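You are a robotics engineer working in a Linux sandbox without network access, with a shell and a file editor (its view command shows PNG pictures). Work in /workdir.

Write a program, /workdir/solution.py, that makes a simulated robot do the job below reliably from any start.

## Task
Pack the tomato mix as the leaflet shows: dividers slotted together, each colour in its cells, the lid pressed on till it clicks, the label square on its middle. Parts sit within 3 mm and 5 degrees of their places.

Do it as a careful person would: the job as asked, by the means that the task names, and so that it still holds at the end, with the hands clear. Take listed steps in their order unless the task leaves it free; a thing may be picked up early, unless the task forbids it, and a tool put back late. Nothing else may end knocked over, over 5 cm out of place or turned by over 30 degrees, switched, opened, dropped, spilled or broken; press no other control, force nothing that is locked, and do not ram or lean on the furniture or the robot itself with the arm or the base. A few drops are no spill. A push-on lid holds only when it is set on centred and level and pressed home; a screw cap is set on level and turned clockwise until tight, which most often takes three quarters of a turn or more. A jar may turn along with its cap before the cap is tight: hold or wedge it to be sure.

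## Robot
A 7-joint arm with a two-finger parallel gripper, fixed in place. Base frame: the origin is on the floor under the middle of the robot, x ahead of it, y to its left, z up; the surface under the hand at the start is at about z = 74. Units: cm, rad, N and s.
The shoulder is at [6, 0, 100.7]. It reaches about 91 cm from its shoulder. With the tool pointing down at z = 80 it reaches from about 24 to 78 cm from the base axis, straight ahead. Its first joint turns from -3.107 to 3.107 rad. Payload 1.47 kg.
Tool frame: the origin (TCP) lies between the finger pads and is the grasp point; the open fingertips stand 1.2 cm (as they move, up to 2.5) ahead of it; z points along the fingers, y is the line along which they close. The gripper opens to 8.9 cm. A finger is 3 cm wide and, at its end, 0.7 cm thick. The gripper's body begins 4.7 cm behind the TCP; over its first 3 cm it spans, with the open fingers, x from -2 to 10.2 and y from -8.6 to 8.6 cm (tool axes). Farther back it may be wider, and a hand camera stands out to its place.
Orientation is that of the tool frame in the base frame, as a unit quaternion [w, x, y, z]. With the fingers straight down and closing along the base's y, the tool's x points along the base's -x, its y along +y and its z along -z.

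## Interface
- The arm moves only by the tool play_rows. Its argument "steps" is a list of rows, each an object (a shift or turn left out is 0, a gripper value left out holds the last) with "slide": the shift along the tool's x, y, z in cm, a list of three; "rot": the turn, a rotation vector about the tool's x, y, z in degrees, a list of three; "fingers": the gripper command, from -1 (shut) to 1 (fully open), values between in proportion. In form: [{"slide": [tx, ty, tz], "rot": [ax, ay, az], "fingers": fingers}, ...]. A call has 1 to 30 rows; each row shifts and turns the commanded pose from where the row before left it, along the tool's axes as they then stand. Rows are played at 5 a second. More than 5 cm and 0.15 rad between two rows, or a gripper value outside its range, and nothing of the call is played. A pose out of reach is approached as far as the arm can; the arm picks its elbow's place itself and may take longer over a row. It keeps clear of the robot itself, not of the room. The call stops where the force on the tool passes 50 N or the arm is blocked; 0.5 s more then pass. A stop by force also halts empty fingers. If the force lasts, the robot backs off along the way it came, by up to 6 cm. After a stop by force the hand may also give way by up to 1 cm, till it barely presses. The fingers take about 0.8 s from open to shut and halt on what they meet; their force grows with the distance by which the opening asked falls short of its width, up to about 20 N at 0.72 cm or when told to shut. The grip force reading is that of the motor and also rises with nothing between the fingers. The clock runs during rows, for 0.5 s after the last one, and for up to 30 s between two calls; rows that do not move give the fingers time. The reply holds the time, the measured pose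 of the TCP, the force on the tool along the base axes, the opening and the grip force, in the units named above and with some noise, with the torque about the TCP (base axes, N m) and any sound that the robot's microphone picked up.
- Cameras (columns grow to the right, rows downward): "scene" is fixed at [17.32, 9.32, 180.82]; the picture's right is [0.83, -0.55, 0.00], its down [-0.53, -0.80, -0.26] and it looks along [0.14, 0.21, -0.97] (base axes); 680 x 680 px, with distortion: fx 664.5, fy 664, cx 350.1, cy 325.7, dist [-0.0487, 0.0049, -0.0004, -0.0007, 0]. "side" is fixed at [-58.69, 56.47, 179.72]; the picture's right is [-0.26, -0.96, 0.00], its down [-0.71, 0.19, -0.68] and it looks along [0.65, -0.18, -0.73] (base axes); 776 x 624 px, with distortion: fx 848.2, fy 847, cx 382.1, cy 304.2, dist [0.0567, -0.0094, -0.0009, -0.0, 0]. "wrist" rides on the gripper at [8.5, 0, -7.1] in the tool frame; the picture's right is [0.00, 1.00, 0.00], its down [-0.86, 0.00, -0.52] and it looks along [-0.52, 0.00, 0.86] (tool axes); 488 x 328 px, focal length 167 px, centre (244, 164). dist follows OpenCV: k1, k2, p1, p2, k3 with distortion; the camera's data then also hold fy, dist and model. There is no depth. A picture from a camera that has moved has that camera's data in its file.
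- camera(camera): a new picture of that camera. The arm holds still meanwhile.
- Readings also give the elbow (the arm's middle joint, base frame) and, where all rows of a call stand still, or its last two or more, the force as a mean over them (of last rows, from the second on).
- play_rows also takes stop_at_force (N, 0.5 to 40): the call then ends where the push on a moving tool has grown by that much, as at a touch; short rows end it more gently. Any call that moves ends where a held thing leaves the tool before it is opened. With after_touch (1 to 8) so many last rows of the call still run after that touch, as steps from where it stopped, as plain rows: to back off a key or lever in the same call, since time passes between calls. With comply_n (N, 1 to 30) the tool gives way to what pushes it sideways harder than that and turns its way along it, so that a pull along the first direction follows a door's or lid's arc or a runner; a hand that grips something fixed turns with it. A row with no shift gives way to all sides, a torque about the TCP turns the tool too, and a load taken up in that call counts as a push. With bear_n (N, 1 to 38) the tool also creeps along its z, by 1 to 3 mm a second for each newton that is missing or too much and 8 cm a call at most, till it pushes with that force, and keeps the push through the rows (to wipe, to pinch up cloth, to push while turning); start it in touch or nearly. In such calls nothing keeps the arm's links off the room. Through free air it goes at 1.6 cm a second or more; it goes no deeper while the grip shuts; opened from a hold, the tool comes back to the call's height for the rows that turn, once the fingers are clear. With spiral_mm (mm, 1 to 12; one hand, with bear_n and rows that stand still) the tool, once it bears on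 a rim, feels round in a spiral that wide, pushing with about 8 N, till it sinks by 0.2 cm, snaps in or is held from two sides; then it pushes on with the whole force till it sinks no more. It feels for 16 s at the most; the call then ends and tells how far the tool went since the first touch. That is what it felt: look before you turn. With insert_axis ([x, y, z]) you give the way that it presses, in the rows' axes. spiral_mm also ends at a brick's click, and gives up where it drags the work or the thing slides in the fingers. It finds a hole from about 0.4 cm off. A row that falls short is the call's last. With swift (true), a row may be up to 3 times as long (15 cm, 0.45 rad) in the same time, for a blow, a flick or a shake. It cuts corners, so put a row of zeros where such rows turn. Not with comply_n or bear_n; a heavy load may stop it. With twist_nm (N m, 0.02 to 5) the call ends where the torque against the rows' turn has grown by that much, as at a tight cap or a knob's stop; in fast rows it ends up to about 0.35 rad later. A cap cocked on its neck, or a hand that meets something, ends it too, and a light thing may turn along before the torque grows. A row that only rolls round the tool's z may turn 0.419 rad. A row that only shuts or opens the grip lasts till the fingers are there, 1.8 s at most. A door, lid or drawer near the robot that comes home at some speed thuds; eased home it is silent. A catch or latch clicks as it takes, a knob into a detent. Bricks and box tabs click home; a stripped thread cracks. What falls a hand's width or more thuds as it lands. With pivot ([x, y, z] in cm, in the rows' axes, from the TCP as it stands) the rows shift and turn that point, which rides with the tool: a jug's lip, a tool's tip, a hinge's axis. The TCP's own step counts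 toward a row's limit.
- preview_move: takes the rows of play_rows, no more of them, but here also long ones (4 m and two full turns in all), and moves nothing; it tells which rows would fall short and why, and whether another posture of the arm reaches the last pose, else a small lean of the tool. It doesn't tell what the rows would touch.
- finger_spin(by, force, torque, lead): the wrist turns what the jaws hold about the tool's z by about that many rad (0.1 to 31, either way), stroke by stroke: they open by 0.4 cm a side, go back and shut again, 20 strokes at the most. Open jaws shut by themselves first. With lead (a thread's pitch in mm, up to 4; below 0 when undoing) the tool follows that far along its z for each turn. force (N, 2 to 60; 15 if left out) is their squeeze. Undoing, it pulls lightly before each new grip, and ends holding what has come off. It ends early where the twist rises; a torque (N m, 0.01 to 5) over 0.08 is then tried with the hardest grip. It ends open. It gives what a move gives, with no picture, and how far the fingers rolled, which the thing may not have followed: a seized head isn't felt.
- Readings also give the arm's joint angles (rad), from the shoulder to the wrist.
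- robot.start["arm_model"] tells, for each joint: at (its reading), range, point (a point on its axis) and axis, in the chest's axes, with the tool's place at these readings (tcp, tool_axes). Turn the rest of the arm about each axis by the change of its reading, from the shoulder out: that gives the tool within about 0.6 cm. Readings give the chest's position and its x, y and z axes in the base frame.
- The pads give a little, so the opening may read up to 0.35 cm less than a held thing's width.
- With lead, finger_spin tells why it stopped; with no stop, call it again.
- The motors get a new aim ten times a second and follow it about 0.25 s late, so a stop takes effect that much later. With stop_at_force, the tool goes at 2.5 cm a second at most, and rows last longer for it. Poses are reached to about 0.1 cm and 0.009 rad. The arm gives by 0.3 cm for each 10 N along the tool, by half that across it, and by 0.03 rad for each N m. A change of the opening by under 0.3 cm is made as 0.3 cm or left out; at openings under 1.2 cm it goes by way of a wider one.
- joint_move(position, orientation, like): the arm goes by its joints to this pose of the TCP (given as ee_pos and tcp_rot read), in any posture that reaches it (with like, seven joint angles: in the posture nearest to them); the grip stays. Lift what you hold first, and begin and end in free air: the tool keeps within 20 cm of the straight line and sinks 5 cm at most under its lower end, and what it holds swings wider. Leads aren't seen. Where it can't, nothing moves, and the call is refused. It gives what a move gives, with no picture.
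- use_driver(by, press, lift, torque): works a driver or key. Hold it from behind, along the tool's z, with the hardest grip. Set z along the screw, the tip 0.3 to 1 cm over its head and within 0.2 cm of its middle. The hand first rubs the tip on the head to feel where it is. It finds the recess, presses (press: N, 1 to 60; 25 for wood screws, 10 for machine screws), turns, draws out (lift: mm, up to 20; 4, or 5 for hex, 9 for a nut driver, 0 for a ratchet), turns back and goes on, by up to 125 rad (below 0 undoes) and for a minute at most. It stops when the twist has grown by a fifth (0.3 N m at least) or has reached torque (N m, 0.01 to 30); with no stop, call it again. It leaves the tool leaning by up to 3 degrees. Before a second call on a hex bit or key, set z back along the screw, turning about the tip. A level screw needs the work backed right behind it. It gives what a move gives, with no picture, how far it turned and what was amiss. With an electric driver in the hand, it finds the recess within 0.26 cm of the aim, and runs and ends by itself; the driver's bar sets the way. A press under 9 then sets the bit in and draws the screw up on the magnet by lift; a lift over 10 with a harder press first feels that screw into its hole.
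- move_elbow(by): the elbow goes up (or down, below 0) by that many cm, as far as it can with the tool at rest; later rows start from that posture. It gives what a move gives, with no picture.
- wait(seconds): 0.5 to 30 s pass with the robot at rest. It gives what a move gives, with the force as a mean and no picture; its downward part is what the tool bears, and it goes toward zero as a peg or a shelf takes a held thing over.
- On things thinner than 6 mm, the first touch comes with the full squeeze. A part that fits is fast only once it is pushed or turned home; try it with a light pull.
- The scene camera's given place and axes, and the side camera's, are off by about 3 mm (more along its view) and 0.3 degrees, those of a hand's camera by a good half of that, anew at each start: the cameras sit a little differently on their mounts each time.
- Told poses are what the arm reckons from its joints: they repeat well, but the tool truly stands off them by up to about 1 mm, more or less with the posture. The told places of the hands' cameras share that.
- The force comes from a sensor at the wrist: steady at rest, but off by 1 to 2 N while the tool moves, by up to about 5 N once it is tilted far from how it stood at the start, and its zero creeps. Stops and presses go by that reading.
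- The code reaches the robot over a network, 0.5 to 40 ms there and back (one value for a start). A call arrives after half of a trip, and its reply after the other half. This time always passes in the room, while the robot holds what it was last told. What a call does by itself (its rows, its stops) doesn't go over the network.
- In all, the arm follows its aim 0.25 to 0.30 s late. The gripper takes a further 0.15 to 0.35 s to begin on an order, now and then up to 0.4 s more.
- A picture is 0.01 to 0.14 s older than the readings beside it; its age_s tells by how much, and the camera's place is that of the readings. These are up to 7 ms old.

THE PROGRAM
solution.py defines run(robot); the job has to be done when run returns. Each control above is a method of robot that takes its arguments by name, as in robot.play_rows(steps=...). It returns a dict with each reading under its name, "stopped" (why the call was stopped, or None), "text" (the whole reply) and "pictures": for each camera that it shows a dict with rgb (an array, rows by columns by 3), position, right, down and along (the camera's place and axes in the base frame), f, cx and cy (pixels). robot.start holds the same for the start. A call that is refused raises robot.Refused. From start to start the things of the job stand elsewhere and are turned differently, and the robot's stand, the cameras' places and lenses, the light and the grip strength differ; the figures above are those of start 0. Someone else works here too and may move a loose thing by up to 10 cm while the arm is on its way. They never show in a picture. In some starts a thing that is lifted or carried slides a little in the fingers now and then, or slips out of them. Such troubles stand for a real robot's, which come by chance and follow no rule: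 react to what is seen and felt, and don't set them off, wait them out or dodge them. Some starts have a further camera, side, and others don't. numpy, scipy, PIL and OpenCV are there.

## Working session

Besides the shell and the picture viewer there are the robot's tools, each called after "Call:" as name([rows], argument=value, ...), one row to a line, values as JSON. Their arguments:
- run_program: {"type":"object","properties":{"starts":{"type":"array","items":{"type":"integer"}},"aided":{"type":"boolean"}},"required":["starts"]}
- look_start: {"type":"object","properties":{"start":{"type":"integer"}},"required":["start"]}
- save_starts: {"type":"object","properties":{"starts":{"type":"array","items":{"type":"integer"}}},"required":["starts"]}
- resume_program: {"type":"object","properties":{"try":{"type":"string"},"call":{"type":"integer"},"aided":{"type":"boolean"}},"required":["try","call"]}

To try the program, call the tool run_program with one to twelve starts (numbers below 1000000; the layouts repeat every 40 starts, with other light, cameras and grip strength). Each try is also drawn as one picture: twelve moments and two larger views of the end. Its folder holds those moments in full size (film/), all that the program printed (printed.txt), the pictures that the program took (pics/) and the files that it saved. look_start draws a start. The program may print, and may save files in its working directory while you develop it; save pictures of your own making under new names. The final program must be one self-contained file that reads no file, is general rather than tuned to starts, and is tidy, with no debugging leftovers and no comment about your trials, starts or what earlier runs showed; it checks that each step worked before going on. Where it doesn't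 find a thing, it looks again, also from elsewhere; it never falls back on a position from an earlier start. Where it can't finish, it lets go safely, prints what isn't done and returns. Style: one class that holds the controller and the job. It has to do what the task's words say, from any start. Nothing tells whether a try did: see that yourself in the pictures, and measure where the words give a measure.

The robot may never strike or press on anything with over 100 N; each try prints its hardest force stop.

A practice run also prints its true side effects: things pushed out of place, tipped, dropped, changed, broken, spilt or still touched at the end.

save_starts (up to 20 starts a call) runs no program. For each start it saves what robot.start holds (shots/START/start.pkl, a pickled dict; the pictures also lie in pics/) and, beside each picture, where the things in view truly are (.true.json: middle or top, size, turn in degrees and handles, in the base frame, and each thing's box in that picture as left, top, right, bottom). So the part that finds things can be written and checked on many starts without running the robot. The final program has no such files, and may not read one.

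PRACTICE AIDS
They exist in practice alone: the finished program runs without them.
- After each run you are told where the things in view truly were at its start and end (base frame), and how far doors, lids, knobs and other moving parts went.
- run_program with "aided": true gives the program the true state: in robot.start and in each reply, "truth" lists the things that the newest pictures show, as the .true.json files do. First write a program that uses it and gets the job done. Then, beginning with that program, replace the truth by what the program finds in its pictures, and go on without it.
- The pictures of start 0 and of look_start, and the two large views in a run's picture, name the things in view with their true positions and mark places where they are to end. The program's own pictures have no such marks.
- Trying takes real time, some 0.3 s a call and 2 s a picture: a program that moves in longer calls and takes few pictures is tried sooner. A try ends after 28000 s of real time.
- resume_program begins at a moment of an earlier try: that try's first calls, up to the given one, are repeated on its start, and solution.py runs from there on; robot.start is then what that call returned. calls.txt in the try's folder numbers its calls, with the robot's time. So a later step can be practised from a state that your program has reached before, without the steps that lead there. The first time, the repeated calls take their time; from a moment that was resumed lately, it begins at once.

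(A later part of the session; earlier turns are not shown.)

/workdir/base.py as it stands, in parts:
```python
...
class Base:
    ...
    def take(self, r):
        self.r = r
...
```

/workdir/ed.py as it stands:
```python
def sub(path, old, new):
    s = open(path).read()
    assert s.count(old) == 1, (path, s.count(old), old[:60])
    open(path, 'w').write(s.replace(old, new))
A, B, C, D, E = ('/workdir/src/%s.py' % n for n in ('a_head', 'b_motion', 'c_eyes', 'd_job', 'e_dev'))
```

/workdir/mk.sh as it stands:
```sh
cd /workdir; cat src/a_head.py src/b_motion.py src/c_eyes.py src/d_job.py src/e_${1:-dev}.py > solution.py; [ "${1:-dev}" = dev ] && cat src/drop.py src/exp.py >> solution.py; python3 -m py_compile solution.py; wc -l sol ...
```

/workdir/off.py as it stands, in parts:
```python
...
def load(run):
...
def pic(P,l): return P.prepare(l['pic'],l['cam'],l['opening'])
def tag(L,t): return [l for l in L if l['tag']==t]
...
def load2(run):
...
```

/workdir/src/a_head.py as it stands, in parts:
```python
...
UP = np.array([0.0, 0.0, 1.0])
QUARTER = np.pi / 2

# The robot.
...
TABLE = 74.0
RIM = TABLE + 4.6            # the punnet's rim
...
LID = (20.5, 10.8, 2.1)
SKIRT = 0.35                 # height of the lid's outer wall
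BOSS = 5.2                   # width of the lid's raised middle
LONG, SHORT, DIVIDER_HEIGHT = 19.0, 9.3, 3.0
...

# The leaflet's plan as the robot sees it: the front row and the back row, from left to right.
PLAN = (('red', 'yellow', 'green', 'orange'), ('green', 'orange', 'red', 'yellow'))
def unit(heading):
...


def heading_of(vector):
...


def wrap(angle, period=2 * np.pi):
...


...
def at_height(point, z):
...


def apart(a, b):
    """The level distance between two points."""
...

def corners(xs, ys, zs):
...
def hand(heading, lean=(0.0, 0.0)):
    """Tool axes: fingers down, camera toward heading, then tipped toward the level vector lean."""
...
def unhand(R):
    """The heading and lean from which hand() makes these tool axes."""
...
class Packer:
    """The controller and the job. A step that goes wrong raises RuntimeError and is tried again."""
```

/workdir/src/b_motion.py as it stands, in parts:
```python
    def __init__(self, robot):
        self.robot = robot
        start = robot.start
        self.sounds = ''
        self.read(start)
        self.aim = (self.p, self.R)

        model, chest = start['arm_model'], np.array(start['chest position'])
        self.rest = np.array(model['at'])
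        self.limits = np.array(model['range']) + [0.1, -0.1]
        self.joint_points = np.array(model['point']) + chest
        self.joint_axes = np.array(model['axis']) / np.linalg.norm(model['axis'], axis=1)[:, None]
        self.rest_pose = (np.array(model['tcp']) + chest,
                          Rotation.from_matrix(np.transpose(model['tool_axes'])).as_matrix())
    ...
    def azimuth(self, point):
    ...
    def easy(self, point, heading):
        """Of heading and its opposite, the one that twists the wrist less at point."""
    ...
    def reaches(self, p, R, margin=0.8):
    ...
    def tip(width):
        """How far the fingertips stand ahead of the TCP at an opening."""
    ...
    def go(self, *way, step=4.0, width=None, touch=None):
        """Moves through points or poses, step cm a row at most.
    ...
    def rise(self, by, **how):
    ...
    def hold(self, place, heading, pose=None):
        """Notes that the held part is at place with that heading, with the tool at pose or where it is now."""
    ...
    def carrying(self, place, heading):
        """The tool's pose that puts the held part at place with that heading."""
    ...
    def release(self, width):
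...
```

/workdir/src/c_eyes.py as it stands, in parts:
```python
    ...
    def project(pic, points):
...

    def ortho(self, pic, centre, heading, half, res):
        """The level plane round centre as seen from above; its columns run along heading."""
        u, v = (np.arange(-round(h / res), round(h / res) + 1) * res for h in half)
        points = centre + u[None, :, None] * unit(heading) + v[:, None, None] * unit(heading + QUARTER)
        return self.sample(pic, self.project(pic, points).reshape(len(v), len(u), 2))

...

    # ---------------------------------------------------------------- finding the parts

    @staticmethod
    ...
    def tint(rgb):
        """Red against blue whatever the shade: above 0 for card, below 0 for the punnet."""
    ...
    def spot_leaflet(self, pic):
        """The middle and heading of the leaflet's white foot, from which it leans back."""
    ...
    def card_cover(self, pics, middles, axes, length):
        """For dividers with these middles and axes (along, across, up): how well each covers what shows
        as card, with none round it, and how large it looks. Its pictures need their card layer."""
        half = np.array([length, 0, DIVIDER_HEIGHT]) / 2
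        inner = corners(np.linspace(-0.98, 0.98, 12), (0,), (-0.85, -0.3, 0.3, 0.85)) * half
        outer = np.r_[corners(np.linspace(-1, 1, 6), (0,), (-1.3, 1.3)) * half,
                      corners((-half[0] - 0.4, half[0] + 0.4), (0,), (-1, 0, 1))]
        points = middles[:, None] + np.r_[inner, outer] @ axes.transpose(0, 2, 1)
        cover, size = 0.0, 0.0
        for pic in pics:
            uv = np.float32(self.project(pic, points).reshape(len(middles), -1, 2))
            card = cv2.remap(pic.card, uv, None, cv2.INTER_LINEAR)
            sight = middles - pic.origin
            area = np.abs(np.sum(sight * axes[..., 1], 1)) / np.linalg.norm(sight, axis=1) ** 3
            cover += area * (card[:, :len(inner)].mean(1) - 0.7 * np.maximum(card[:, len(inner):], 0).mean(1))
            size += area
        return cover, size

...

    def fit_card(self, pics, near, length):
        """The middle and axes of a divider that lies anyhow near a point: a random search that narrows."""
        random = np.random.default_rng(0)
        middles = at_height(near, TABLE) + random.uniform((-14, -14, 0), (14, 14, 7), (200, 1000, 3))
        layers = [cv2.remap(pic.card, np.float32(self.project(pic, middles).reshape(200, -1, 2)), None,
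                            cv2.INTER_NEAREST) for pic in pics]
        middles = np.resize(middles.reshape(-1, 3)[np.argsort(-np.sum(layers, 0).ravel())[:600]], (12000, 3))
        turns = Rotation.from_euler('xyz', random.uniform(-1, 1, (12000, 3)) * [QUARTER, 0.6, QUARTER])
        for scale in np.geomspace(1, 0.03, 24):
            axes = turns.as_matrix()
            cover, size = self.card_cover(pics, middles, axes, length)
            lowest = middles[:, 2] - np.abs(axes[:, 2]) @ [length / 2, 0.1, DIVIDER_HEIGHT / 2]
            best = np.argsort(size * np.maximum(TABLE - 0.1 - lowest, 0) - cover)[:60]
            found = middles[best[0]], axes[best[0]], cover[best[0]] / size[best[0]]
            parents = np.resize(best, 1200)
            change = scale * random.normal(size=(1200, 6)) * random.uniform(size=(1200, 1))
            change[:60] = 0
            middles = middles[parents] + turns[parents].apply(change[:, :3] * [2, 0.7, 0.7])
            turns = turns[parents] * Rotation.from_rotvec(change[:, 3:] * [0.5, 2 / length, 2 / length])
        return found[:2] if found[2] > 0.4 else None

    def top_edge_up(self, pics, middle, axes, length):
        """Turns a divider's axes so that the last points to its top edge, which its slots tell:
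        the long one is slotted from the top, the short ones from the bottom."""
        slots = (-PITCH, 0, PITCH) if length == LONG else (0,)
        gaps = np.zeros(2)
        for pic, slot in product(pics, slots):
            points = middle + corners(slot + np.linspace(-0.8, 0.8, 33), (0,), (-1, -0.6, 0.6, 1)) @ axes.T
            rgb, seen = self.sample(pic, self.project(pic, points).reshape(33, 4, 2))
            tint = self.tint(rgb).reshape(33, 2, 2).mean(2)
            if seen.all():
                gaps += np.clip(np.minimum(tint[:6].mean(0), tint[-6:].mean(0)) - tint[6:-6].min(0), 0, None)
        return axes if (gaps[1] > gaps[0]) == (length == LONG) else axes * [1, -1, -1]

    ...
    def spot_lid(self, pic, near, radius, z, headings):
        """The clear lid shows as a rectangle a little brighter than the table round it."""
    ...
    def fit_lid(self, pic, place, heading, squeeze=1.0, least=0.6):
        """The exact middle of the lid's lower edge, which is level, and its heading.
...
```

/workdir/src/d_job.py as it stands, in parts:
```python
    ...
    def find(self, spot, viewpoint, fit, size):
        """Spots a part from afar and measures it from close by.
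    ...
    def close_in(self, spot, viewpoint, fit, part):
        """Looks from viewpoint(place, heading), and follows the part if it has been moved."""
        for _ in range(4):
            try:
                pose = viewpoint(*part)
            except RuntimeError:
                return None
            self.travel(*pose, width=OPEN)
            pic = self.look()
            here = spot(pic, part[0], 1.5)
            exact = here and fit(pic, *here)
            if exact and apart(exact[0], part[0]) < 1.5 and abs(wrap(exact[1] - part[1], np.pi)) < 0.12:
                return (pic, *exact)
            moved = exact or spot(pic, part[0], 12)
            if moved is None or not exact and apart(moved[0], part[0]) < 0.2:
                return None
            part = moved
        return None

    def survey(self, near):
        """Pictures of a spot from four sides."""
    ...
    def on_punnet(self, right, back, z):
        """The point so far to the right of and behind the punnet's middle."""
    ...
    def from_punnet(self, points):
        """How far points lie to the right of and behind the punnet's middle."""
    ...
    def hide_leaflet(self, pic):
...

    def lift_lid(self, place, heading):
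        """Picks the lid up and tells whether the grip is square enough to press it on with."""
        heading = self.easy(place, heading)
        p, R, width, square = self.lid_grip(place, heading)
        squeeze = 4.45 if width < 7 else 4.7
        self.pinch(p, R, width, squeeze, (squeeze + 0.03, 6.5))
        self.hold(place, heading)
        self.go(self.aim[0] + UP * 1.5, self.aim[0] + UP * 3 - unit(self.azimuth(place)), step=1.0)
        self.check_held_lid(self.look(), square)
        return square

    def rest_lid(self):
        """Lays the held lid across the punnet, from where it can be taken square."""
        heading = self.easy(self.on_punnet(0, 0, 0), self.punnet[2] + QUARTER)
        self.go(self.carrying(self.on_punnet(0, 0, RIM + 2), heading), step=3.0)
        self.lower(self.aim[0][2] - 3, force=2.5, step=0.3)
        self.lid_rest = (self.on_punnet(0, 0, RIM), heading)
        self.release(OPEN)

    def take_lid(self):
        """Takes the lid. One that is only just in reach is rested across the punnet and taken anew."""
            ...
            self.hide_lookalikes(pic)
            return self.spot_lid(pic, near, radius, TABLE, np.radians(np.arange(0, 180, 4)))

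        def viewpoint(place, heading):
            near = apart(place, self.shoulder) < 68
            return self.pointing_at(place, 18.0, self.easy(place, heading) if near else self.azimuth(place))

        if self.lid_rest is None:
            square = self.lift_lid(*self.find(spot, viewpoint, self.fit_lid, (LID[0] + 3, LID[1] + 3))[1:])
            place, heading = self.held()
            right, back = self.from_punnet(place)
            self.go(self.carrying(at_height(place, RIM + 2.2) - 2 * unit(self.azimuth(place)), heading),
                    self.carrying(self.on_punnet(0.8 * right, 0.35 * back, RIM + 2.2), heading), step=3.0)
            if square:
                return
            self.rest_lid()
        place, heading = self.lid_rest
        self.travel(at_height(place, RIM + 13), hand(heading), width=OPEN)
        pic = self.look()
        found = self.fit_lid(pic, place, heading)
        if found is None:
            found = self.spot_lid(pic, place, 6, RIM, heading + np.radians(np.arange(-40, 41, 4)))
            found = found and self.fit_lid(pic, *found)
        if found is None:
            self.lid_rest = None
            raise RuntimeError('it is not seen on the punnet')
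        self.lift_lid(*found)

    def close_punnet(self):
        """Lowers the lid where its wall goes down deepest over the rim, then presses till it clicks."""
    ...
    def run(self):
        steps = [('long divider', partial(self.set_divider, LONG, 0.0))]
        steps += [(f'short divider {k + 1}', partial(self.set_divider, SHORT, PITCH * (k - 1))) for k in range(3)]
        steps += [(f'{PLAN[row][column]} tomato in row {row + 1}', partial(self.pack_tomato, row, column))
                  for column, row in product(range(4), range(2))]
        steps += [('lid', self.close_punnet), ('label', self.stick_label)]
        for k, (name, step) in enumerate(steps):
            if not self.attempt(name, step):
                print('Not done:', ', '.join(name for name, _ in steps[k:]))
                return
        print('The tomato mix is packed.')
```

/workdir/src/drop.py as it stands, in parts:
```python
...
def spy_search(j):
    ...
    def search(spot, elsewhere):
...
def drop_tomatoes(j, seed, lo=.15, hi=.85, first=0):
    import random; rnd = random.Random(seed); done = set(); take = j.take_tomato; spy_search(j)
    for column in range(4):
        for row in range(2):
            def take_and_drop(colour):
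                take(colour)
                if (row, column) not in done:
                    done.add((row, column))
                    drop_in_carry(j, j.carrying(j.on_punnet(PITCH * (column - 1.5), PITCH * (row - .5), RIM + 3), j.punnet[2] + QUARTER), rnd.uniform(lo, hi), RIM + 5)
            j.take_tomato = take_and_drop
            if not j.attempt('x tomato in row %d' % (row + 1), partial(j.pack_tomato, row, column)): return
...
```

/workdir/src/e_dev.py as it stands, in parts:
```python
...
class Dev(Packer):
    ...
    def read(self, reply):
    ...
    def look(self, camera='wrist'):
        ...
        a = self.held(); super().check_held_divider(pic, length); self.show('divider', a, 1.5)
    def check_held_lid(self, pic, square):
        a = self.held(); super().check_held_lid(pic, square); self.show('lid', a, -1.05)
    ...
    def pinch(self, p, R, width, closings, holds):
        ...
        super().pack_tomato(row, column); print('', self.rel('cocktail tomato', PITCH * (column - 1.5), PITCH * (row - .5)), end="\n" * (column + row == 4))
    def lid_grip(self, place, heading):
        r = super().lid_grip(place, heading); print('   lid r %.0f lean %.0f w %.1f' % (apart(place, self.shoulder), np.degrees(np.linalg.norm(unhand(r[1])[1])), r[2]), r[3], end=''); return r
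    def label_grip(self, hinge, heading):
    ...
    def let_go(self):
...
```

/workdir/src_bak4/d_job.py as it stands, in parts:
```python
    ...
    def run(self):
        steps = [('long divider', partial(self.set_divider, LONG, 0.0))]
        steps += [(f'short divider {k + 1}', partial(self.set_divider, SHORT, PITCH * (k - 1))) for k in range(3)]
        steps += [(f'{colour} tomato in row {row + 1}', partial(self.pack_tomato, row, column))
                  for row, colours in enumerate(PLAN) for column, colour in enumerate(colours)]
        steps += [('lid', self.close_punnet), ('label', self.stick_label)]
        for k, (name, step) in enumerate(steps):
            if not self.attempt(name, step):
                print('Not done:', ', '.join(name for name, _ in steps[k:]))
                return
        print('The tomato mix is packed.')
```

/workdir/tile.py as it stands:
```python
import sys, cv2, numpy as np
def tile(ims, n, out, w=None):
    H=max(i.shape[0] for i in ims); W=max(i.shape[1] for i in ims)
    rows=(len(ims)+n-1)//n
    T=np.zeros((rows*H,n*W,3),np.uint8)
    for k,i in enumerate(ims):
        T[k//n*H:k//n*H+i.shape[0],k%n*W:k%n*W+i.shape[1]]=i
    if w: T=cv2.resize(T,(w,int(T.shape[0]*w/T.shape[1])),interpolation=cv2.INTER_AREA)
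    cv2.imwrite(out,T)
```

View /workdir/runs/054_start51/film.png

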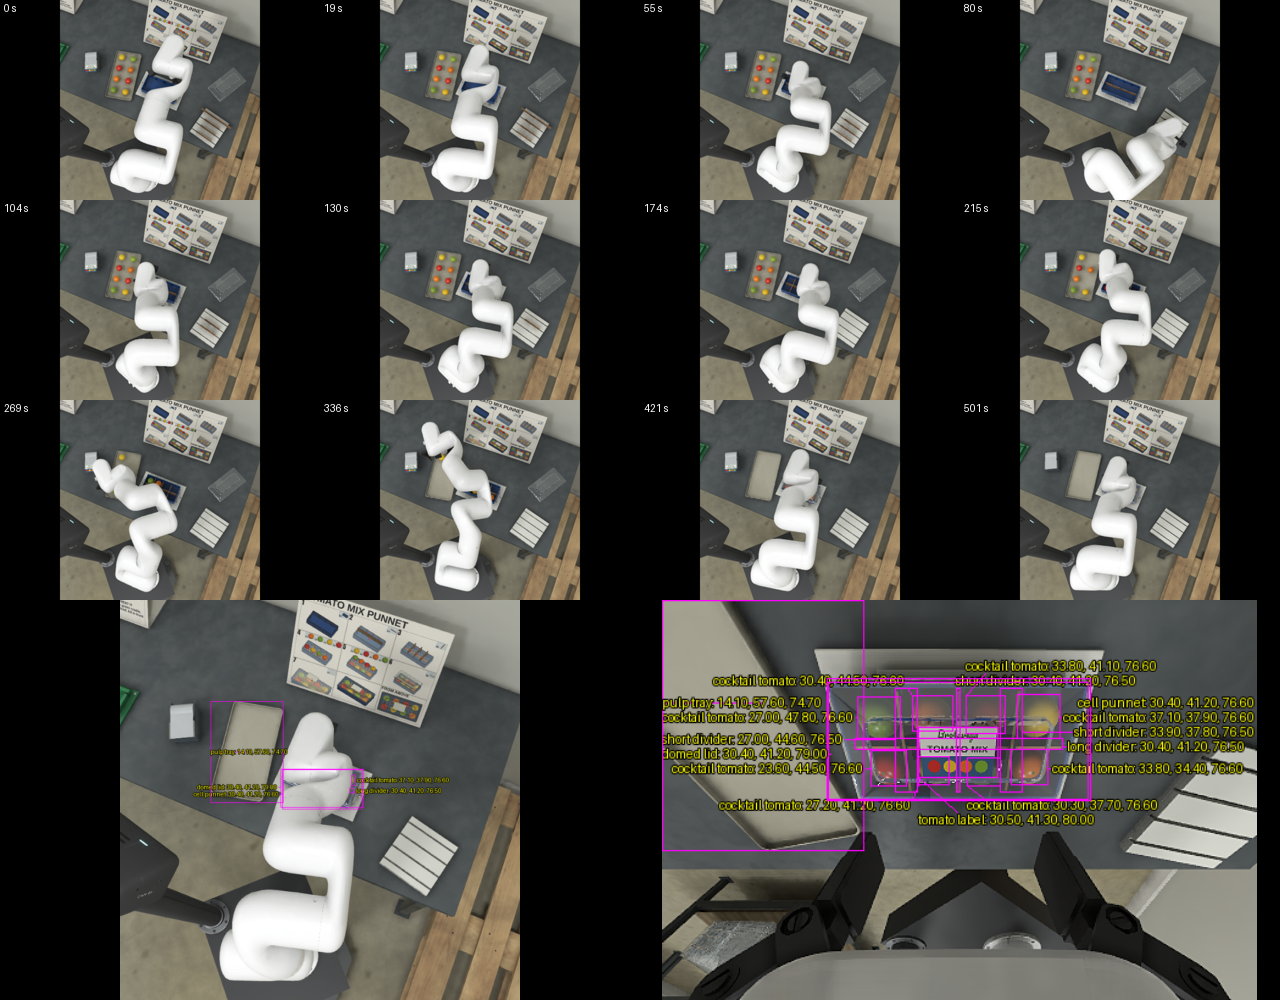

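```bash
cd /workdir && cp solution.py good_054.py && ls runs/054_start51/film runs/054_start51/pics | head -30
```

```text
runs/054_start51/film:
00_0s.png
01_19s.png
02_55s.png
03_80s.png
04_104s.png
05_130s.png
06_174s.png
07_215s.png
08_269s.png
09_336s.png
10_421s.png
11_501s.png

runs/054_start51/pics:
000_scene.json
000_scene.png
000_side.json
000_side.png
000_wrist.json
000_wrist.png
003_wrist.json
003_wrist.png
007_scene.json
007_scene.png
012_wrist.json
012_wrist.png
016_wrist.json
016_wrist.png
019_wrist.json
```

```bash
cd /workdir && python3 - <<'EOF'
from PIL import Image
im=Image.open('runs/054_start51/pics/007_scene.png'); print(im.size)
im.crop((270,0,590,230)).resize((1280,920),Image.LANCZOS).save('v/a.png')
EOF
ls v | head -50
```

```text
(680, 680)
a.png
b.png
o0.txt
o1.txt
```

View /workdir/v/a.png

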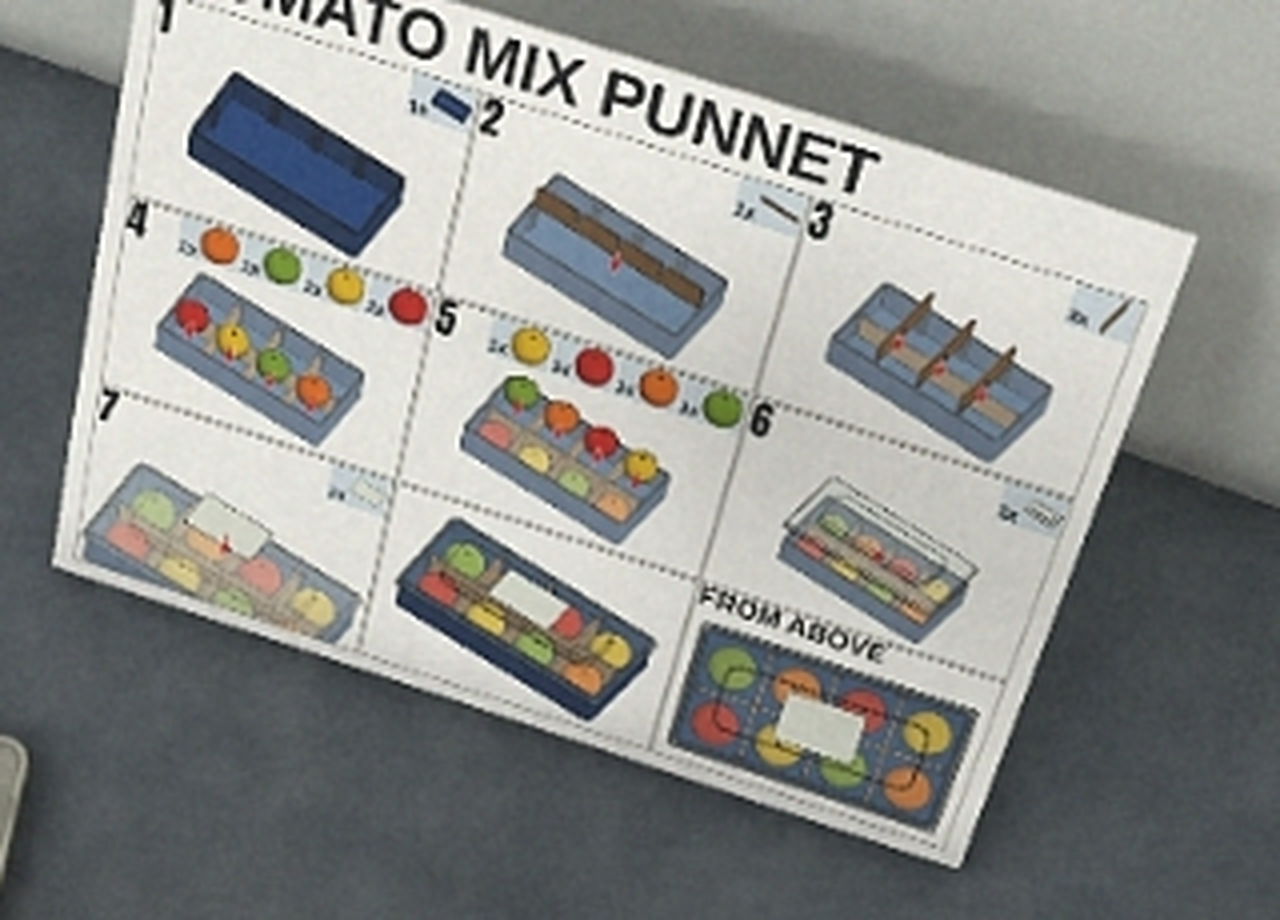

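```bash
cd /workdir && rm good_054.py && python3 - <<'EOF'
from ed import *
sub(D,'''        steps += [(f'{PLAN[row][column]} tomato in row {row + 1}', partial(self.pack_tomato, row, column))
                  for column, row in product(range(4), range(2))]''','''        steps += [(f'{colour} tomato in row {row + 1}', partial(self.pack_tomato, row, column))
                  for row, colours in enumerate(PLAN) for column, colour in enumerate(colours)]''')
sub(A,"# The leaflet's plan as the robot sees it: the front row and the back row, from left to right.","# The leaflet's plan as the robot sees it, from left to right: first the front row, then the back row.")
s=open('src/drop.py').read()
s=s.replace('''    for column in range(4):
        for row in range(2):''','''    for row in range(2):
        for column in range(4):''')
s+='''def drop_lid(j, right, back, yaw):
    """Takes the lid and drops it with its middle there."""
    j.take_lid()
    h = j.easy(j.on_punnet(right, back, 0), j.punnet[2] + np.radians(yaw))
    j.go(j.carrying(j.on_punnet(right, back, RIM + 2.2), h), step=3.0)
    j.release(7.5); j.lid_rest = None; j.rise(4)
def lid_state(j):
    t = j.tr('domed lid'); c = np.array(t['centre'])
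    return np.r_[j.from_punnet(c), c[2]].round(1), round(np.degrees(wrap(np.radians(t['yaw']) - j.punnet[2], np.pi))), t['tilt']
'''
open('src/drop.py','w').write(s)
EOF
cat > src/exp.py <<'EOF'
RESUME = ('047_start32', 259)
def experiment(j):
    drop_lid(j, 6.0, 6.0, 10)
    j.survey(j.trail[-1]); print(lid_state(j), j.tr('domed lid'))
EOF
sh mk.sh
```

```text
1682 solution.py
```

Call:
resume_program(try="047_start32", call=259, aided=true)

```text
start 32: the program ran to its end; ended at 391 s after 31 calls; force stops 0; side effects: none; picture: runs/055_start32/film.png
truly, at the start (base frame, cm): long divider middle [65.0, 10.9, 76.1], turned -68.0 degrees; short divider middle [53.9, 6.4, 76.1], turned -68.0 degrees; short divider middle [57.6, 7.9, 76.1], turned -68.0 degrees; short divider middle [61.3, 9.4, 76.1], turned -68.0 degrees; cocktail tomato middle [36.7, 53.7, 76.0], turned -129.0 degrees; cocktail tomato middle [40.1, 68.5, 76.0], turned -82.0 degrees; cocktail tomato middle [27.2, 52.7, 76.0], turned -35.0 degrees; cocktail tomato middle [41.1, 59.0, 76.0], turned 12.0 degrees; cocktail tomato middle [45.4, 64.2, 76.0], turned 59.0 degrees; cocktail tomato middle [31.5, 58.0, 76.0], turned 106.0 degrees; cocktail tomato middle [35.8, 63.3, 76.0], turned 153.0 degrees; cocktail tomato middle [32.4, 48.4, 76.0], turned -160.0 degrees; tomato label middle [15.5, 66.9, 81.0], turned -54.0 degrees; domed lid middle [67.8, 25.1, 75.0], turned -44.0 degrees; divider rack middle [59.4, 8.6, 74.7], turned -68.0 degrees; cell punnet middle [44.5, 33.9, 76.6], turned -45.0 degrees
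truly, at the end (base frame, cm): long divider middle [44.6, 34.0, 76.5], turned -45.0 degrees; short divider middle [41.3, 37.5, 76.5], turned 45.0 degrees; short divider middle [44.7, 34.0, 76.5], turned 45.0 degrees; short divider middle [48.1, 30.6, 76.5], turned 45.0 degrees; cocktail tomato middle [37.9, 37.3, 76.6], turned -141.0 degrees; cocktail tomato middle [51.2, 30.4, 76.6], turned -95.0 degrees; cocktail tomato middle [44.6, 30.6, 76.6], turned -64.0 degrees; cocktail tomato middle [48.0, 27.2, 76.6], turned -1.0 degrees; cocktail tomato middle [41.3, 40.8, 76.6], turned 44.0 degrees; cocktail tomato middle [44.7, 37.3, 76.6], turned 79.0 degrees; cocktail tomato middle [48.1, 34.1, 76.6], turned 127.0 degrees; cocktail tomato middle [41.3, 34.0, 76.6], turned -171.0 degrees; tomato label middle [15.5, 66.9, 81.0], turned -54.0 degrees; domed lid middle [54.7, 36.7, 77.3], turned -51.0 degrees; cell punnet middle [44.7, 34.0, 76.6], turned -45.0 degrees; leaflet middle [74.6, 46.3, 87.3], turned -41.0 degrees
   lid r 67 lean 0 w 6.8 True 6N o4.64   held corr 0.00 err [ 0.41 -0.04  0.13] tilt 0(array([ 5.1,  9. , 77.3]), -6, 26) {'name': 'domed lid', 'centre': [54.7, 36.7, 77.3], 'size': [20.5, 10.8, 2.1], 'yaw': -51.0, 'tilt': 26, 'foot_top_z': [74.0, 80.6]}
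t 390.9 calls 290 []
```

```bash
cd /workdir && R=$(ls runs | tail -1); grep -v '^ *$' runs/$R/printed.txt; cat sl.py off.py; python3 -c "
import pickle; L=pickle.load(open('runs/$R/log.pkl','rb')); print(len(L),[l['tag'] for l in L])"
```

```text
   lid r 67 lean 0 w 6.8 True 6N o4.64   held corr 0.00 err [ 0.41 -0.04  0.13] tilt 0(array([ 5.1,  9. , 77.3]), -6, 26) {'name': 'domed lid', 'centre': [54.7, 36.7, 77.3], 'size': [20.5, 10.8, 2.1], 'yaw': -51.0, 'tilt': 26, 'foot_top_z': [74.0, 80.6]}
t 390.9 calls 290 []
import sys,glob,pickle,cv2
from tile import *
# sl.py run scale ncol idx|tag[#k][:crop] ...
run,sc,n=sys.argv[1],float(sys.argv[2]),int(sys.argv[3])
ims=[]
def load(run): return pickle.load(open((glob.glob(f'runs/{run}') or sorted(glob.glob(f'runs/{run}*')))[-1]+'/log.pkl','rb'))
L=load(run)
for a in sys.argv[4:]:
    crop=None
    if a.startswith('@'): L=load(a[1:]); continue
    if ':' in a: a,c=a.split(':'); crop=list(map(int,c.split(',')))
    if a.isdigit(): l=L[int(a)]
    else:
        t,_,k=a.partition('#'); l=[l for l in L if l['tag']==t][int(k or 0)]
    i=l['pic']['rgb'][...,::-1]
    if crop: i=i[crop[1]:crop[3],crop[0]:crop[2]]
    i=cv2.resize(i,None,fx=sc,fy=sc,interpolation=cv2.INTER_CUBIC)
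    cv2.putText(i,a,(4,14),0,0.5,(255,0,255),1)
    ims.append(i)
tile(ims,n,'v/a.png')
import sys,glob,pickle,time,numpy as np,cv2
from tile import tile
src=''.join(open(f'src/{n}.py').read() for n in('a_head','b_motion','c_eyes','d_job'))+'''
    def __init__(self): pass
    @staticmethod
    def tip(w): return np.interp(w, [3.6, 4.5, 5.3, 6.7, 8.9], [2.48, 2.37, 2.28, 1.97, 1.28])
'''
exec(src)
def load(run):
    L=pickle.load(open((glob.glob(f'runs/{run}') or sorted(glob.glob(f'runs/{run}*')))[-1]+'/log.pkl','rb'))
    P=Packer(); P.gains={}; P.mount_error=np.zeros(6)
    W=[l for l in L if l['cam']=='wrist']
    P.mount=np.median([l['R'].T@(np.array(l['pic']['position'])-l['p']) for l in W],0)
    P.mount_axes=Rotation.from_matrix([np.array([l['pic'][k] for k in('right','down','along')])@l['R'] for l in W]).mean().as_matrix()
    c=[l for l in L if l['cam']=='scene'][0]['pic']; o,a=np.array(c['position']),np.array(c['along']); P.centre=o+a*(74-o[2])/a[2]
    T={}
    for l in L:
        for t in l['truth']: T.setdefault(t['name'],t)
        l['T']=dict(T); T={**T,**{t['name']:t for t in l['truth']}}; l['T']=T
    return P,L
def pic(P,l): return P.prepare(l['pic'],l['cam'],l['opening'])
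def tag(L,t): return [l for l in L if l['tag']==t]
def tru(l,name,near=None):
    c=[t for t in l['truth'] if t['name']==name] or [l['T'][name]]
    t=min(c,key=lambda t:0 if near is None else np.linalg.norm(np.array(t['centre'][:2])-near[:2]))
    return np.array(t['centre'],float),np.radians(t['yaw'])
def err(f,t,per=np.pi):
    if f is None: return 'None'
    d=(np.r_[f[0][:2],0]-np.r_[t[0][:2],0]); return '(%.2f %.2f %.1f%s)'%(d@unit(t[1]),d@unit(t[1]+np.pi/2),np.degrees(wrap(f[1]-t[1],per)),' v%.2f'%f[2] if len(f)>2 else '')
def calib(P,L):
    pic(P,tag(L,'over')[0]); V=tag(L,'punnet')[:4]; t=tru(V[0],'cell punnet')
    x,sh=P.fit_punnet([pic(P,l) for l in V],t[0]+[.3,.2,0],t[1]+.02,True); P.mount_error=x[3:]; return x,sh,t
def load2(run):
    P,L=load(run); pic(P,L[0]); P.mount_error=L[-1]['mount_error']; P.leaflet=None; P.punnet=[l['punnet'] for l in L if l['punnet'] is not None][0]; return P,L
9 ['find_punnet', 'wide_views', 'wide_views', 'close_in', 'lift_lid', 'survey', 'survey', 'survey', 'survey']
```

```bash
cd /workdir && python3 sl.py 055_start32 1.3 2 5 6 7 8
```

```text
(no output)
```

View /workdir/v/a.png

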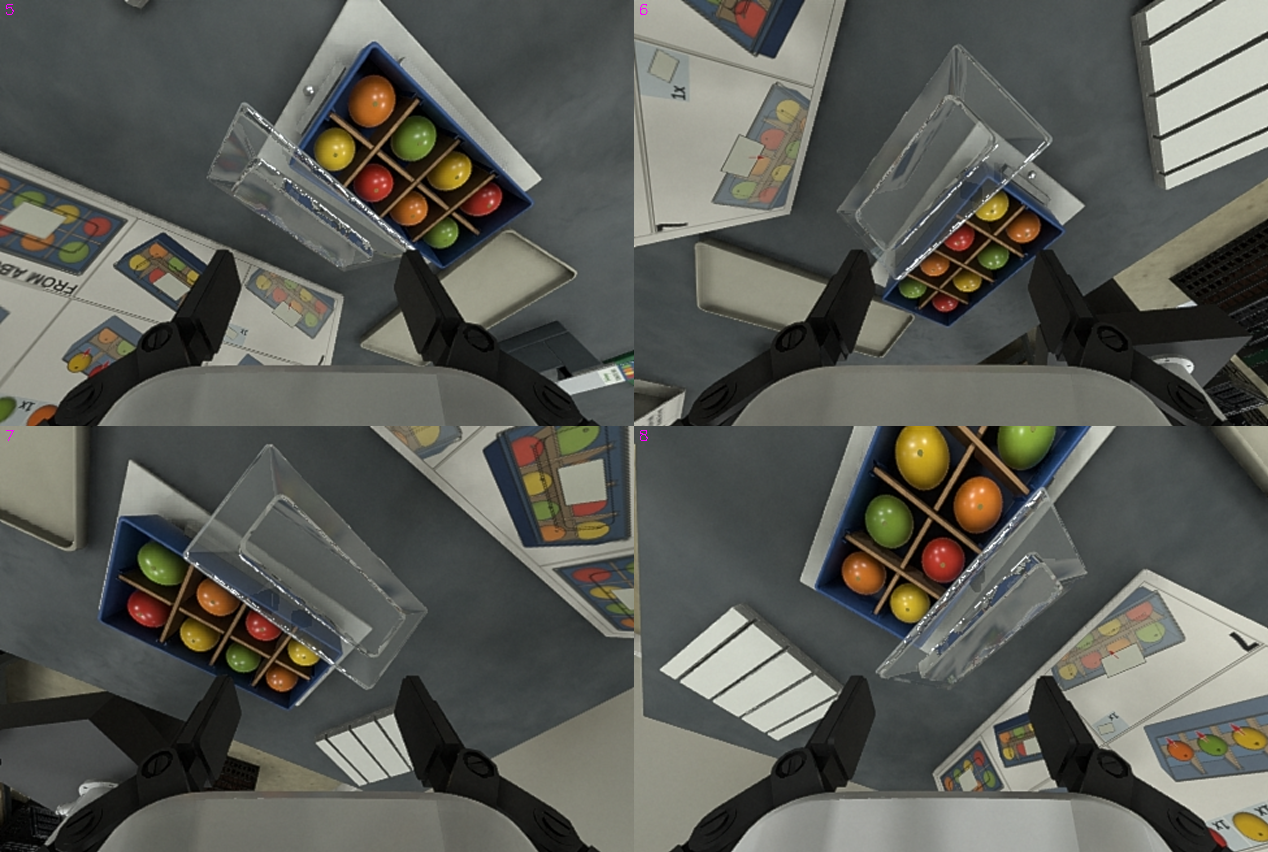

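```bash
cd /workdir && for d in runs/0*; do n=$(wc -l < $d/calls.txt); [ $n -gt 150 ] && grep -q "first\|joint_move" <(head -1 $d/calls.txt) && { s=$(grep -A1 -h "slipped\|left the tool" $d/printed.txt | sed -E 's/.*(long divider|short divider [0-9]|[a-z]+ tomato in row [12]|lid|label): it slipped.*/\1/; s/ +MISHAP at call ([0-9]+) log [0-9]+ (\[[^]]*\]).*/@\1 \2/' | tr '\n' ' ' | cut -c1-200); echo "$(basename $d) $s"; }; done | awk '{c++; if (NF>1) print} END {print c, "runs"}'
```

```text
013_start0 STOP stopped in row 4: the held thing left the tool; the commanded pose is now the measured one 2.4 100 0 F along -0.2 up -0.6 None 
024_start5 short divider 1 @46 [39.7 11.5 84.1] 
025_start8  (0.21 -0.12 z76.6 y-9 t0) (0.04 0.03 z76.6 y1 t0) (0.14 0.13 z76.6 y-40 t0) (0.06 0.07 z76.6 y43 t0)green tomato in column 3: it slipped out of the fingers @221 [26.7 44.9 83.6] 
031_start0 n tomato in row 1 @157 [28.3 53.5 79.9] e tomato in row 1 @194 [24.3 48.1 78.2] n tomato in row 2 @231 [10.9 41.3 78.1] n tomato in row 2 @250 [10.8 41.3 82.4] e tomato in row 2 @289 [14.7 46.7 83.6] 
031_start1 d tomato in row 2 @230 [32.2 58.2 82.4] 
031_start18 long divider @28 [50.8 33.7 85.9] 
031_start2 d tomato in row 1 @118 [53.2 28.8 78.2] -- d tomato in row 1 @136 [53.2 28.8 78.1] d tomato in row 1 @155 [53.2 28.7 78.2] 
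031_start31 n tomato in row 2 @192 [ 57.4 -14.9  78.2] e tomato in row 2 @231 [ 62.7 -19.3  78.2] 
036_start11 letting go: it slipped out of the fingers    held corr -0.30 err [-0.18 -0.01  0.62] tilt 1 T78.60 T78.60 T81.83 T78.59 T81.56 T78.59 T81.42long divider: it does not go in 
036_start12 d tomato in row 2 @227 [39.5 35.8 83.8] 
036_start13 short divider 1 @46 [ 32.  -20.5  84.1] 
047_start19 lid @267 [ 55.2 -23.4  80.3] 
047_start26 long divider @27 [74.9 21.2 83.4] 
047_start28 short divider 3 @108 [50.5 -0.9 84. ] 
047_start30 short divider 3 @111 [ 34.3 -21.5  84.1] short divider 3 @129 [ 34.2 -21.5  84.1] 
048_start0 div1: it slipped out of the fingers @150 [44.9 20.9 79. ] -- div1: it slipped out of the fingers @207 [47.4 21.  78.8] 
054_start51 lid The tomato mix is packed. 
91 runs
```

```bash
cd /workdir && cat > t_lid.py <<'EOF'
from off import *
P,L=load2(sys.argv[1]); P.punnet=L[-1]['punnet']
P.leaflet=P.spot_leaflet(pic(P,L[1]))
pics=[pic(P,l) for l in tag(L,'survey')[:4]]
ims=[]
for p in pics:
    P.hide_leaflet(p)
    level=np.log(np.clip(cv2.GaussianBlur(p.rgb.min(2),(0,0),0.7),0.3,None))
    ridge=cv2.morphologyEx(level,cv2.MORPH_TOPHAT,np.ones((5,5),np.uint8))
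    plain=np.abs(P.tint(cv2.blur(p.rgb,(3,3))))<0.15
    ims.append(cv2.resize(np.uint8(np.dstack([np.clip(ridge/0.25,0,1)*plain*p.free]*3)*255),None,fx=1.3,fy=1.3))
tile(ims,2,'v/a.png')
EOF
python3 t_lid.py 055_start32
```

```text
(no output)
```

View /workdir/v/a.png

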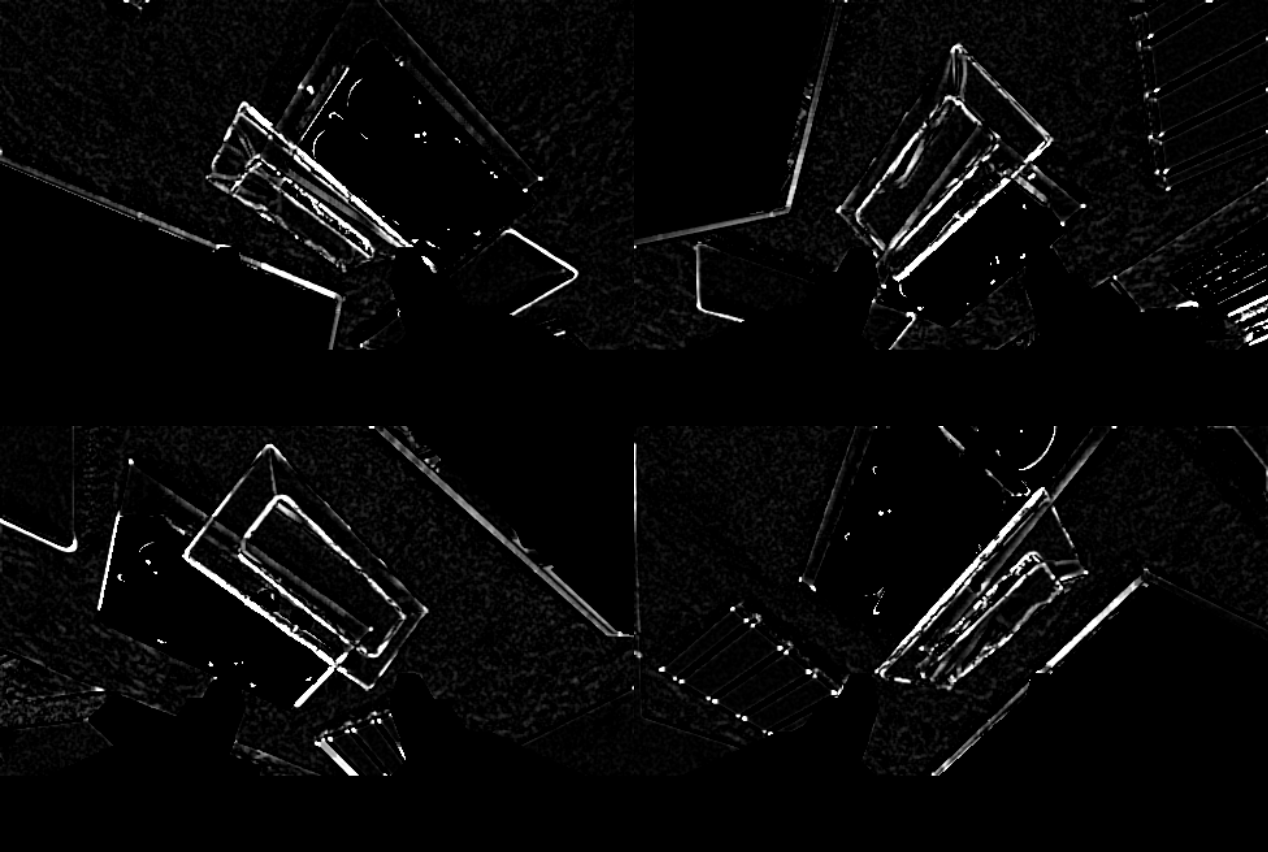

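```bash
cd /workdir && python3 - <<'EOF'
from ed import *
s=open(C).read()
a=s.index('    def fit_card(self'); b=s.index('    def top_edge_up')
s=s[:a]+'''    def fit_card(self, pics, near, length):
        """The middle and axes of a divider that lies anyhow near a point, or None."""
        def merit(middles, axes):
            cover, size = self.card_cover(pics, middles, axes, length)
            lowest = middles[:, 2] - np.abs(axes[:, 2]) @ [length / 2, 0.1, DIVIDER_HEIGHT / 2]
            return cover - size * np.maximum(TABLE - 0.1 - lowest, 0)

        middles = at_height(near, TABLE) + self.random.uniform((-14, -14, 0), (14, 14, 7), (200, 1000, 3))
        card = np.sum([self.lookup(pic, pic.card, middles) for pic in pics], 0)
        middles = np.resize(middles.reshape(-1, 3)[np.argsort(-card.ravel())[:600]], (12000, 3))
        middle, axes = self.fit_pose(merit, middles, (QUARTER, 0.6), [2, 0.7, 0.7, 0.5, 2 / length, 2 / length])
        cover, size = self.card_cover(pics, middle[None], axes[None], length)
        return (middle, axes) if cover > 0.4 * size else None

'''+s[b:]
s=s.replace('''            uv = np.float32(self.project(pic, points).reshape(len(middles), -1, 2))
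            card = cv2.remap(pic.card, uv, None, cv2.INTER_LINEAR)
''','''            card = self.lookup(pic, pic.card, points)
''')
s=s.replace('''    def ortho(self''','''    def lookup(self, pic, layer, points):
        """What a layer of the picture holds at a grid of points."""
        return cv2.remap(layer, np.float32(self.project(pic, points).reshape(len(points), -1, 2)), None,
                         cv2.INTER_LINEAR)

    def ortho(self''')
s=s.replace('''    # ---------------------------------------------------------------- finding the parts
''','''    def fit_pose(self, merit, places, tilts, spread):
        """The place and axes with the best merit(places, axes): a random search that narrows. It begins at
        places, at any heading, rolled and pitched by up to tilts."""
        turns = Rotation.from_euler('xyz', self.random.uniform(-1, 1, (len(places), 3)) * [*tilts, QUARTER])
        for scale in np.geomspace(1, 0.03, 24):
            parents = np.resize(np.argsort(-merit(places, turns.as_matrix()))[:60], 1200)
            change = scale * self.random.normal(size=(1200, 6)) * self.random.uniform(size=(1200, 1)) * spread
            change[:60] = 0
            places = places[parents] + turns[parents].apply(change[:, :3])
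            turns = turns[parents] * Rotation.from_rotvec(change[:, 3:])
        return places[0], turns[0].as_matrix()

    # ---------------------------------------------------------------- finding the parts
''')
s=s.replace('''    @staticmethod
    def label_print''','''    def fit_fallen_lid(self, pics, near):
        """The middle of the lower edge and the axes of a lid that lies or leans anyhow near a point, or None.
        Its edge and that of its raised middle show as thin, bright lines."""
        def ring(inset, z):
            half = np.array(LID[:2]) / 2 - inset
            return np.r_[corners(np.linspace(-0.9, 0.9, 8) * half[0], (-half[1], half[1]), (z,)),
                         corners((-half[0], half[0]), np.linspace(-0.8, 0.8, 4) * half[1], (z,))]

        def merit(places, axes):
            points = places[:, None] + wire @ axes.transpose(0, 2, 1)
            shown = sum(self.lookup(pic, line, points).mean(1) for pic, line in zip(pics, lines)) / len(pics)
            return shown - 0.05 * np.maximum(TABLE - points[..., 2].min(1), 0)

        wire, lines = np.r_[ring(0.1, SKIRT / 2), ring((LID[1] - BOSS) / 2, LID[2])], []
        for pic in pics:
            level = np.log(np.maximum(cv2.GaussianBlur(pic.rgb.min(2), (0, 0), 0.7), 0.3))
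            thin = cv2.morphologyEx(level, cv2.MORPH_TOPHAT, np.ones((5, 5), np.uint8)) > 0.1
            thin &= (np.abs(self.tint(cv2.blur(pic.rgb, (3, 3)))) < 0.15) & (pic.free > 0)
            lines.append(1 / (1 + cv2.distanceTransform(np.uint8(~thin), cv2.DIST_L2, 3) / 3))
        tries = [self.fit_pose(merit, at_height(near, TABLE) + self.random.uniform((-7, -7, 0), (7, 7, 5), (8000, 3)),
                               (0.6, 0.4), [2, 2, 1.5, 0.3, 0.2, 0.2]) for _ in range(5)]
        values = merit(*map(np.array, zip(*tries)))
        self.values = values
        return tries[np.argmax(values)] if values.max() > 0.5 else None

    @staticmethod
    def label_print''')
open(C,'w').write(s)
sub(A,"        self.sounds = ''\n","        self.sounds = ''\n        self.random = np.random.default_rng(0)\n")
sub('off.py',"P=Packer(); P.gains","P=Packer(); P.random=np.random.default_rng(0); P.gains")
EOF
cat > t_lid.py <<'EOF'
from off import *
for run in sys.argv[1:]:
  P,L=load2(run); P.punnet=L[-1]['punnet']
  P.leaflet=P.spot_leaflet(pic(P,L[1])); S=tag(L,'survey')
  for k in range(0,len(S),4):
    pics=[pic(P,l) for l in S[k:k+4]]; t=S[k+3]['T']['domed lid']
    near=np.mean([l['p']+12*l['R'][:,2] for l in S[k:k+4]],0)
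    for p in pics: P.hide_leaflet(p)
    t0=time.time(); f=P.fit_fallen_lid(pics,near); c=np.array(t['centre'])
    print(run,k,'lid',P.from_punnet(c).round(1),c[2],'tilt',t['tilt'],'off %.1f'%apart(near,c),P.values.round(2),f and ((f[0]+f[1][:,2]*1.05-c).round(1),round(np.degrees(wrap(heading_of(f[1][:,0])-np.radians(t['yaw']),np.pi))),round(np.degrees(np.arccos(f[1][2,2])))),'%.1fs'%(time.time()-t0))
EOF
python3 t_lid.py 055_start32
```

```text
Traceback (most recent call last):
  File "<stdin>", line 73, in <module>
  File "/workdir/ed.py", line 3, in sub
    assert s.count(old) == 1, (path, s.count(old), old[:60])
           ^^^^^^^^^^^^^^^^^
AssertionError: ('/workdir/src/a_head.py', 0, "        self.sounds = ''\n")
Traceback (most recent call last):
  File "/workdir/t_lid.py", line 9, in <module>
    t0=time.time(); f=P.fit_fallen_lid(pics,near); c=np.array(t['centre'])
                      ~~~~~~~~~~~~~~~~^^^^^^^^^^^
  File "<string>", line 818, in fit_fallen_lid
AttributeError: 'Packer' object has no attribute 'random'
```

```bash
cd /workdir && python3 - <<'EOF'
from ed import *
sub(B,"        self.sounds = ''\n","        self.sounds = ''\n        self.random = np.random.default_rng(0)\n")
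sub('off.py',"P=Packer(); P.gains","P=Packer(); P.random=np.random.default_rng(0); P.gains")
EOF
python3 t_lid.py 055_start32
```

```text
055_start32 0 lid [5.1 9. ] 77.3 tilt 26 off 3.2 [0.8 0.8 0.8 0.8 0.8] (array([ 0.1, -0.1, -0.1]), 0, 28) 2.5s
```

```bash
cd /workdir && python3 - <<'EOF'
from ed import *
s=open(D).read()
a=s.index('    def lid_grip'); b=s.index('    def check_held_lid')
s=s[:a]+'''    def lid_grip(self, place, heading, tilt):
        """The most upright, central and square pinch of the lid's raised middle that is in reach."""
        inward = -np.sign(wrap(heading - self.azimuth(place)))
        options = product((0, 10, 20, 30, 38, 45, 50), (0, 2, 4), (0, 10, 20, 28, 35))
        for lean, offset, skew in sorted(options, key=lambda o: o[0] / 10 + 0.8 * o[1] + (o[2] / 10) ** 2):
            way, slope = heading + inward * np.radians(skew), np.sin(np.radians(lean))
            R = tilt @ hand(way, unit(way) * np.radians(lean))
            tips = place + tilt @ (slope * unit(way) - offset * unit(heading) + UP * 1.1 * (1 + slope))
            p = tips - R[:, 2] * self.tip(BOSS)
            if self.reaches(p + UP * 3.5, R, 0.4):
                return p, R, 6.8 + 2.1 * min(1, skew / 25), lean <= 20 and not (offset or skew)
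        raise RuntimeError('it is out of reach')

'''+s[b:]
a=s.index('    def lift_lid'); b=s.index('    def rest_lid')
s=s[:a]+'''    def lift_lid(self, place, heading, tilt=LEVEL):
        """Picks the lid up and tells whether the grip is square enough to press it on with."""
        heading = self.easy(place, heading)
        p, R, width, square = self.lid_grip(place, heading, tilt)
        squeeze = 4.45 if width < 7 else 4.7
        self.pinch(p, R, width, squeeze, (squeeze + 0.03, 6.5))
        self.trail.append(place)
        self.hold(place, heading, (place + (self.aim[0] - place) @ tilt, tilt.T @ R))
        self.go(self.aim[0] + UP * 1.5, self.carrying(place + UP * 3 - unit(self.azimuth(place)), heading), step=1.0)
        self.check_held_lid(self.look(), square)
        return square

    def retrieve_lid(self):
        """Takes up a lid that has fallen and lies on something, and tells whether there was one."""
        found = self.trail and self.search(self.fit_fallen_lid, [self.on_punnet(8, 5, 0), self.on_punnet(0, 0, 0)])
        if not found or found[0][2] < TABLE + 0.3:
            return False
        R = found[1] * [1, -1, -1]
        heading = unhand(R)[0]
        self.lift_lid(found[0], heading, R @ hand(heading).T)
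        return True

'''+s[b:]
s=s.replace('''            square = self.lift_lid(*self.find(spot, viewpoint, self.fit_lid, (LID[0] + 3, LID[1] + 3))[1:])
''','''            square = (not self.retrieve_lid()
                      and self.lift_lid(*self.find(spot, viewpoint, self.fit_lid, (LID[0] + 3, LID[1] + 3))[1:]))
''')
s=s.replace('''        pic = self.look()
        found = self.fit_lid(pic, place, heading)
        if found is None:
            found = self.spot_lid(pic, place, 6, RIM, heading + np.radians(np.arange(-40, 41, 4)))
            found = found and self.fit_lid(pic, *found)
        if found is None:
            self.lid_rest = None
            raise RuntimeError('it is not seen on the punnet')
''','''        self.lid_rest = None
        found = self.fit_lid(self.look(), place, heading)
        if found is None:
            raise RuntimeError('it is not seen on the punnet')
''')
open(D,'w').write(s)
sub(A,"QUARTER = np.pi / 2\n","LEVEL = np.eye(3)\nQUARTER = np.pi / 2\n")
sub(E,'''    def lid_grip(self, place, heading):
        r = super().lid_grip(place, heading)''','''    def lid_grip(self, place, heading, tilt):
        r = super().lid_grip(place, heading, tilt)''')
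EOF
cat >> src/drop.py <<'EOF'
def drop_lids(j, spots):
    spy_search(j); take = j.take_lid; j.take_lid(); j.tries = 0
    for k, (right, back, yaw) in enumerate(spots):
        h = j.easy(j.on_punnet(right, back, 0), j.punnet[2] + np.radians(yaw))
        j.go(j.carrying(j.on_punnet(right, back, RIM + 2.2), h), step=3.0)
        j.release(7.5); j.lid_rest = None; j.rise(4); j.trail = j.trail[-1:]; j.let_go()
        print('\nlid: DROP', right, back, yaw, end='')
        for n in range(4):
            try: take(); break
            except RuntimeError as e: print(' !', e, end=''); j.overview = None; j.let_go()
        else: return
EOF
cat > src/exp.py <<'EOF'
RESUME = ('047_start32', 259)
def experiment(j):
    drop_lids(j, [(6, 6, 10), (12, 4, 30), (14, 2, 0), (3, 3, -20), (2, 7, 70), (10, 8, -50), (18, 6, 20), (.6, .6, 4), (24, 2, 0), (2, 10, 0)])
EOF
sh mk.sh
```

```text
1736 solution.py
```

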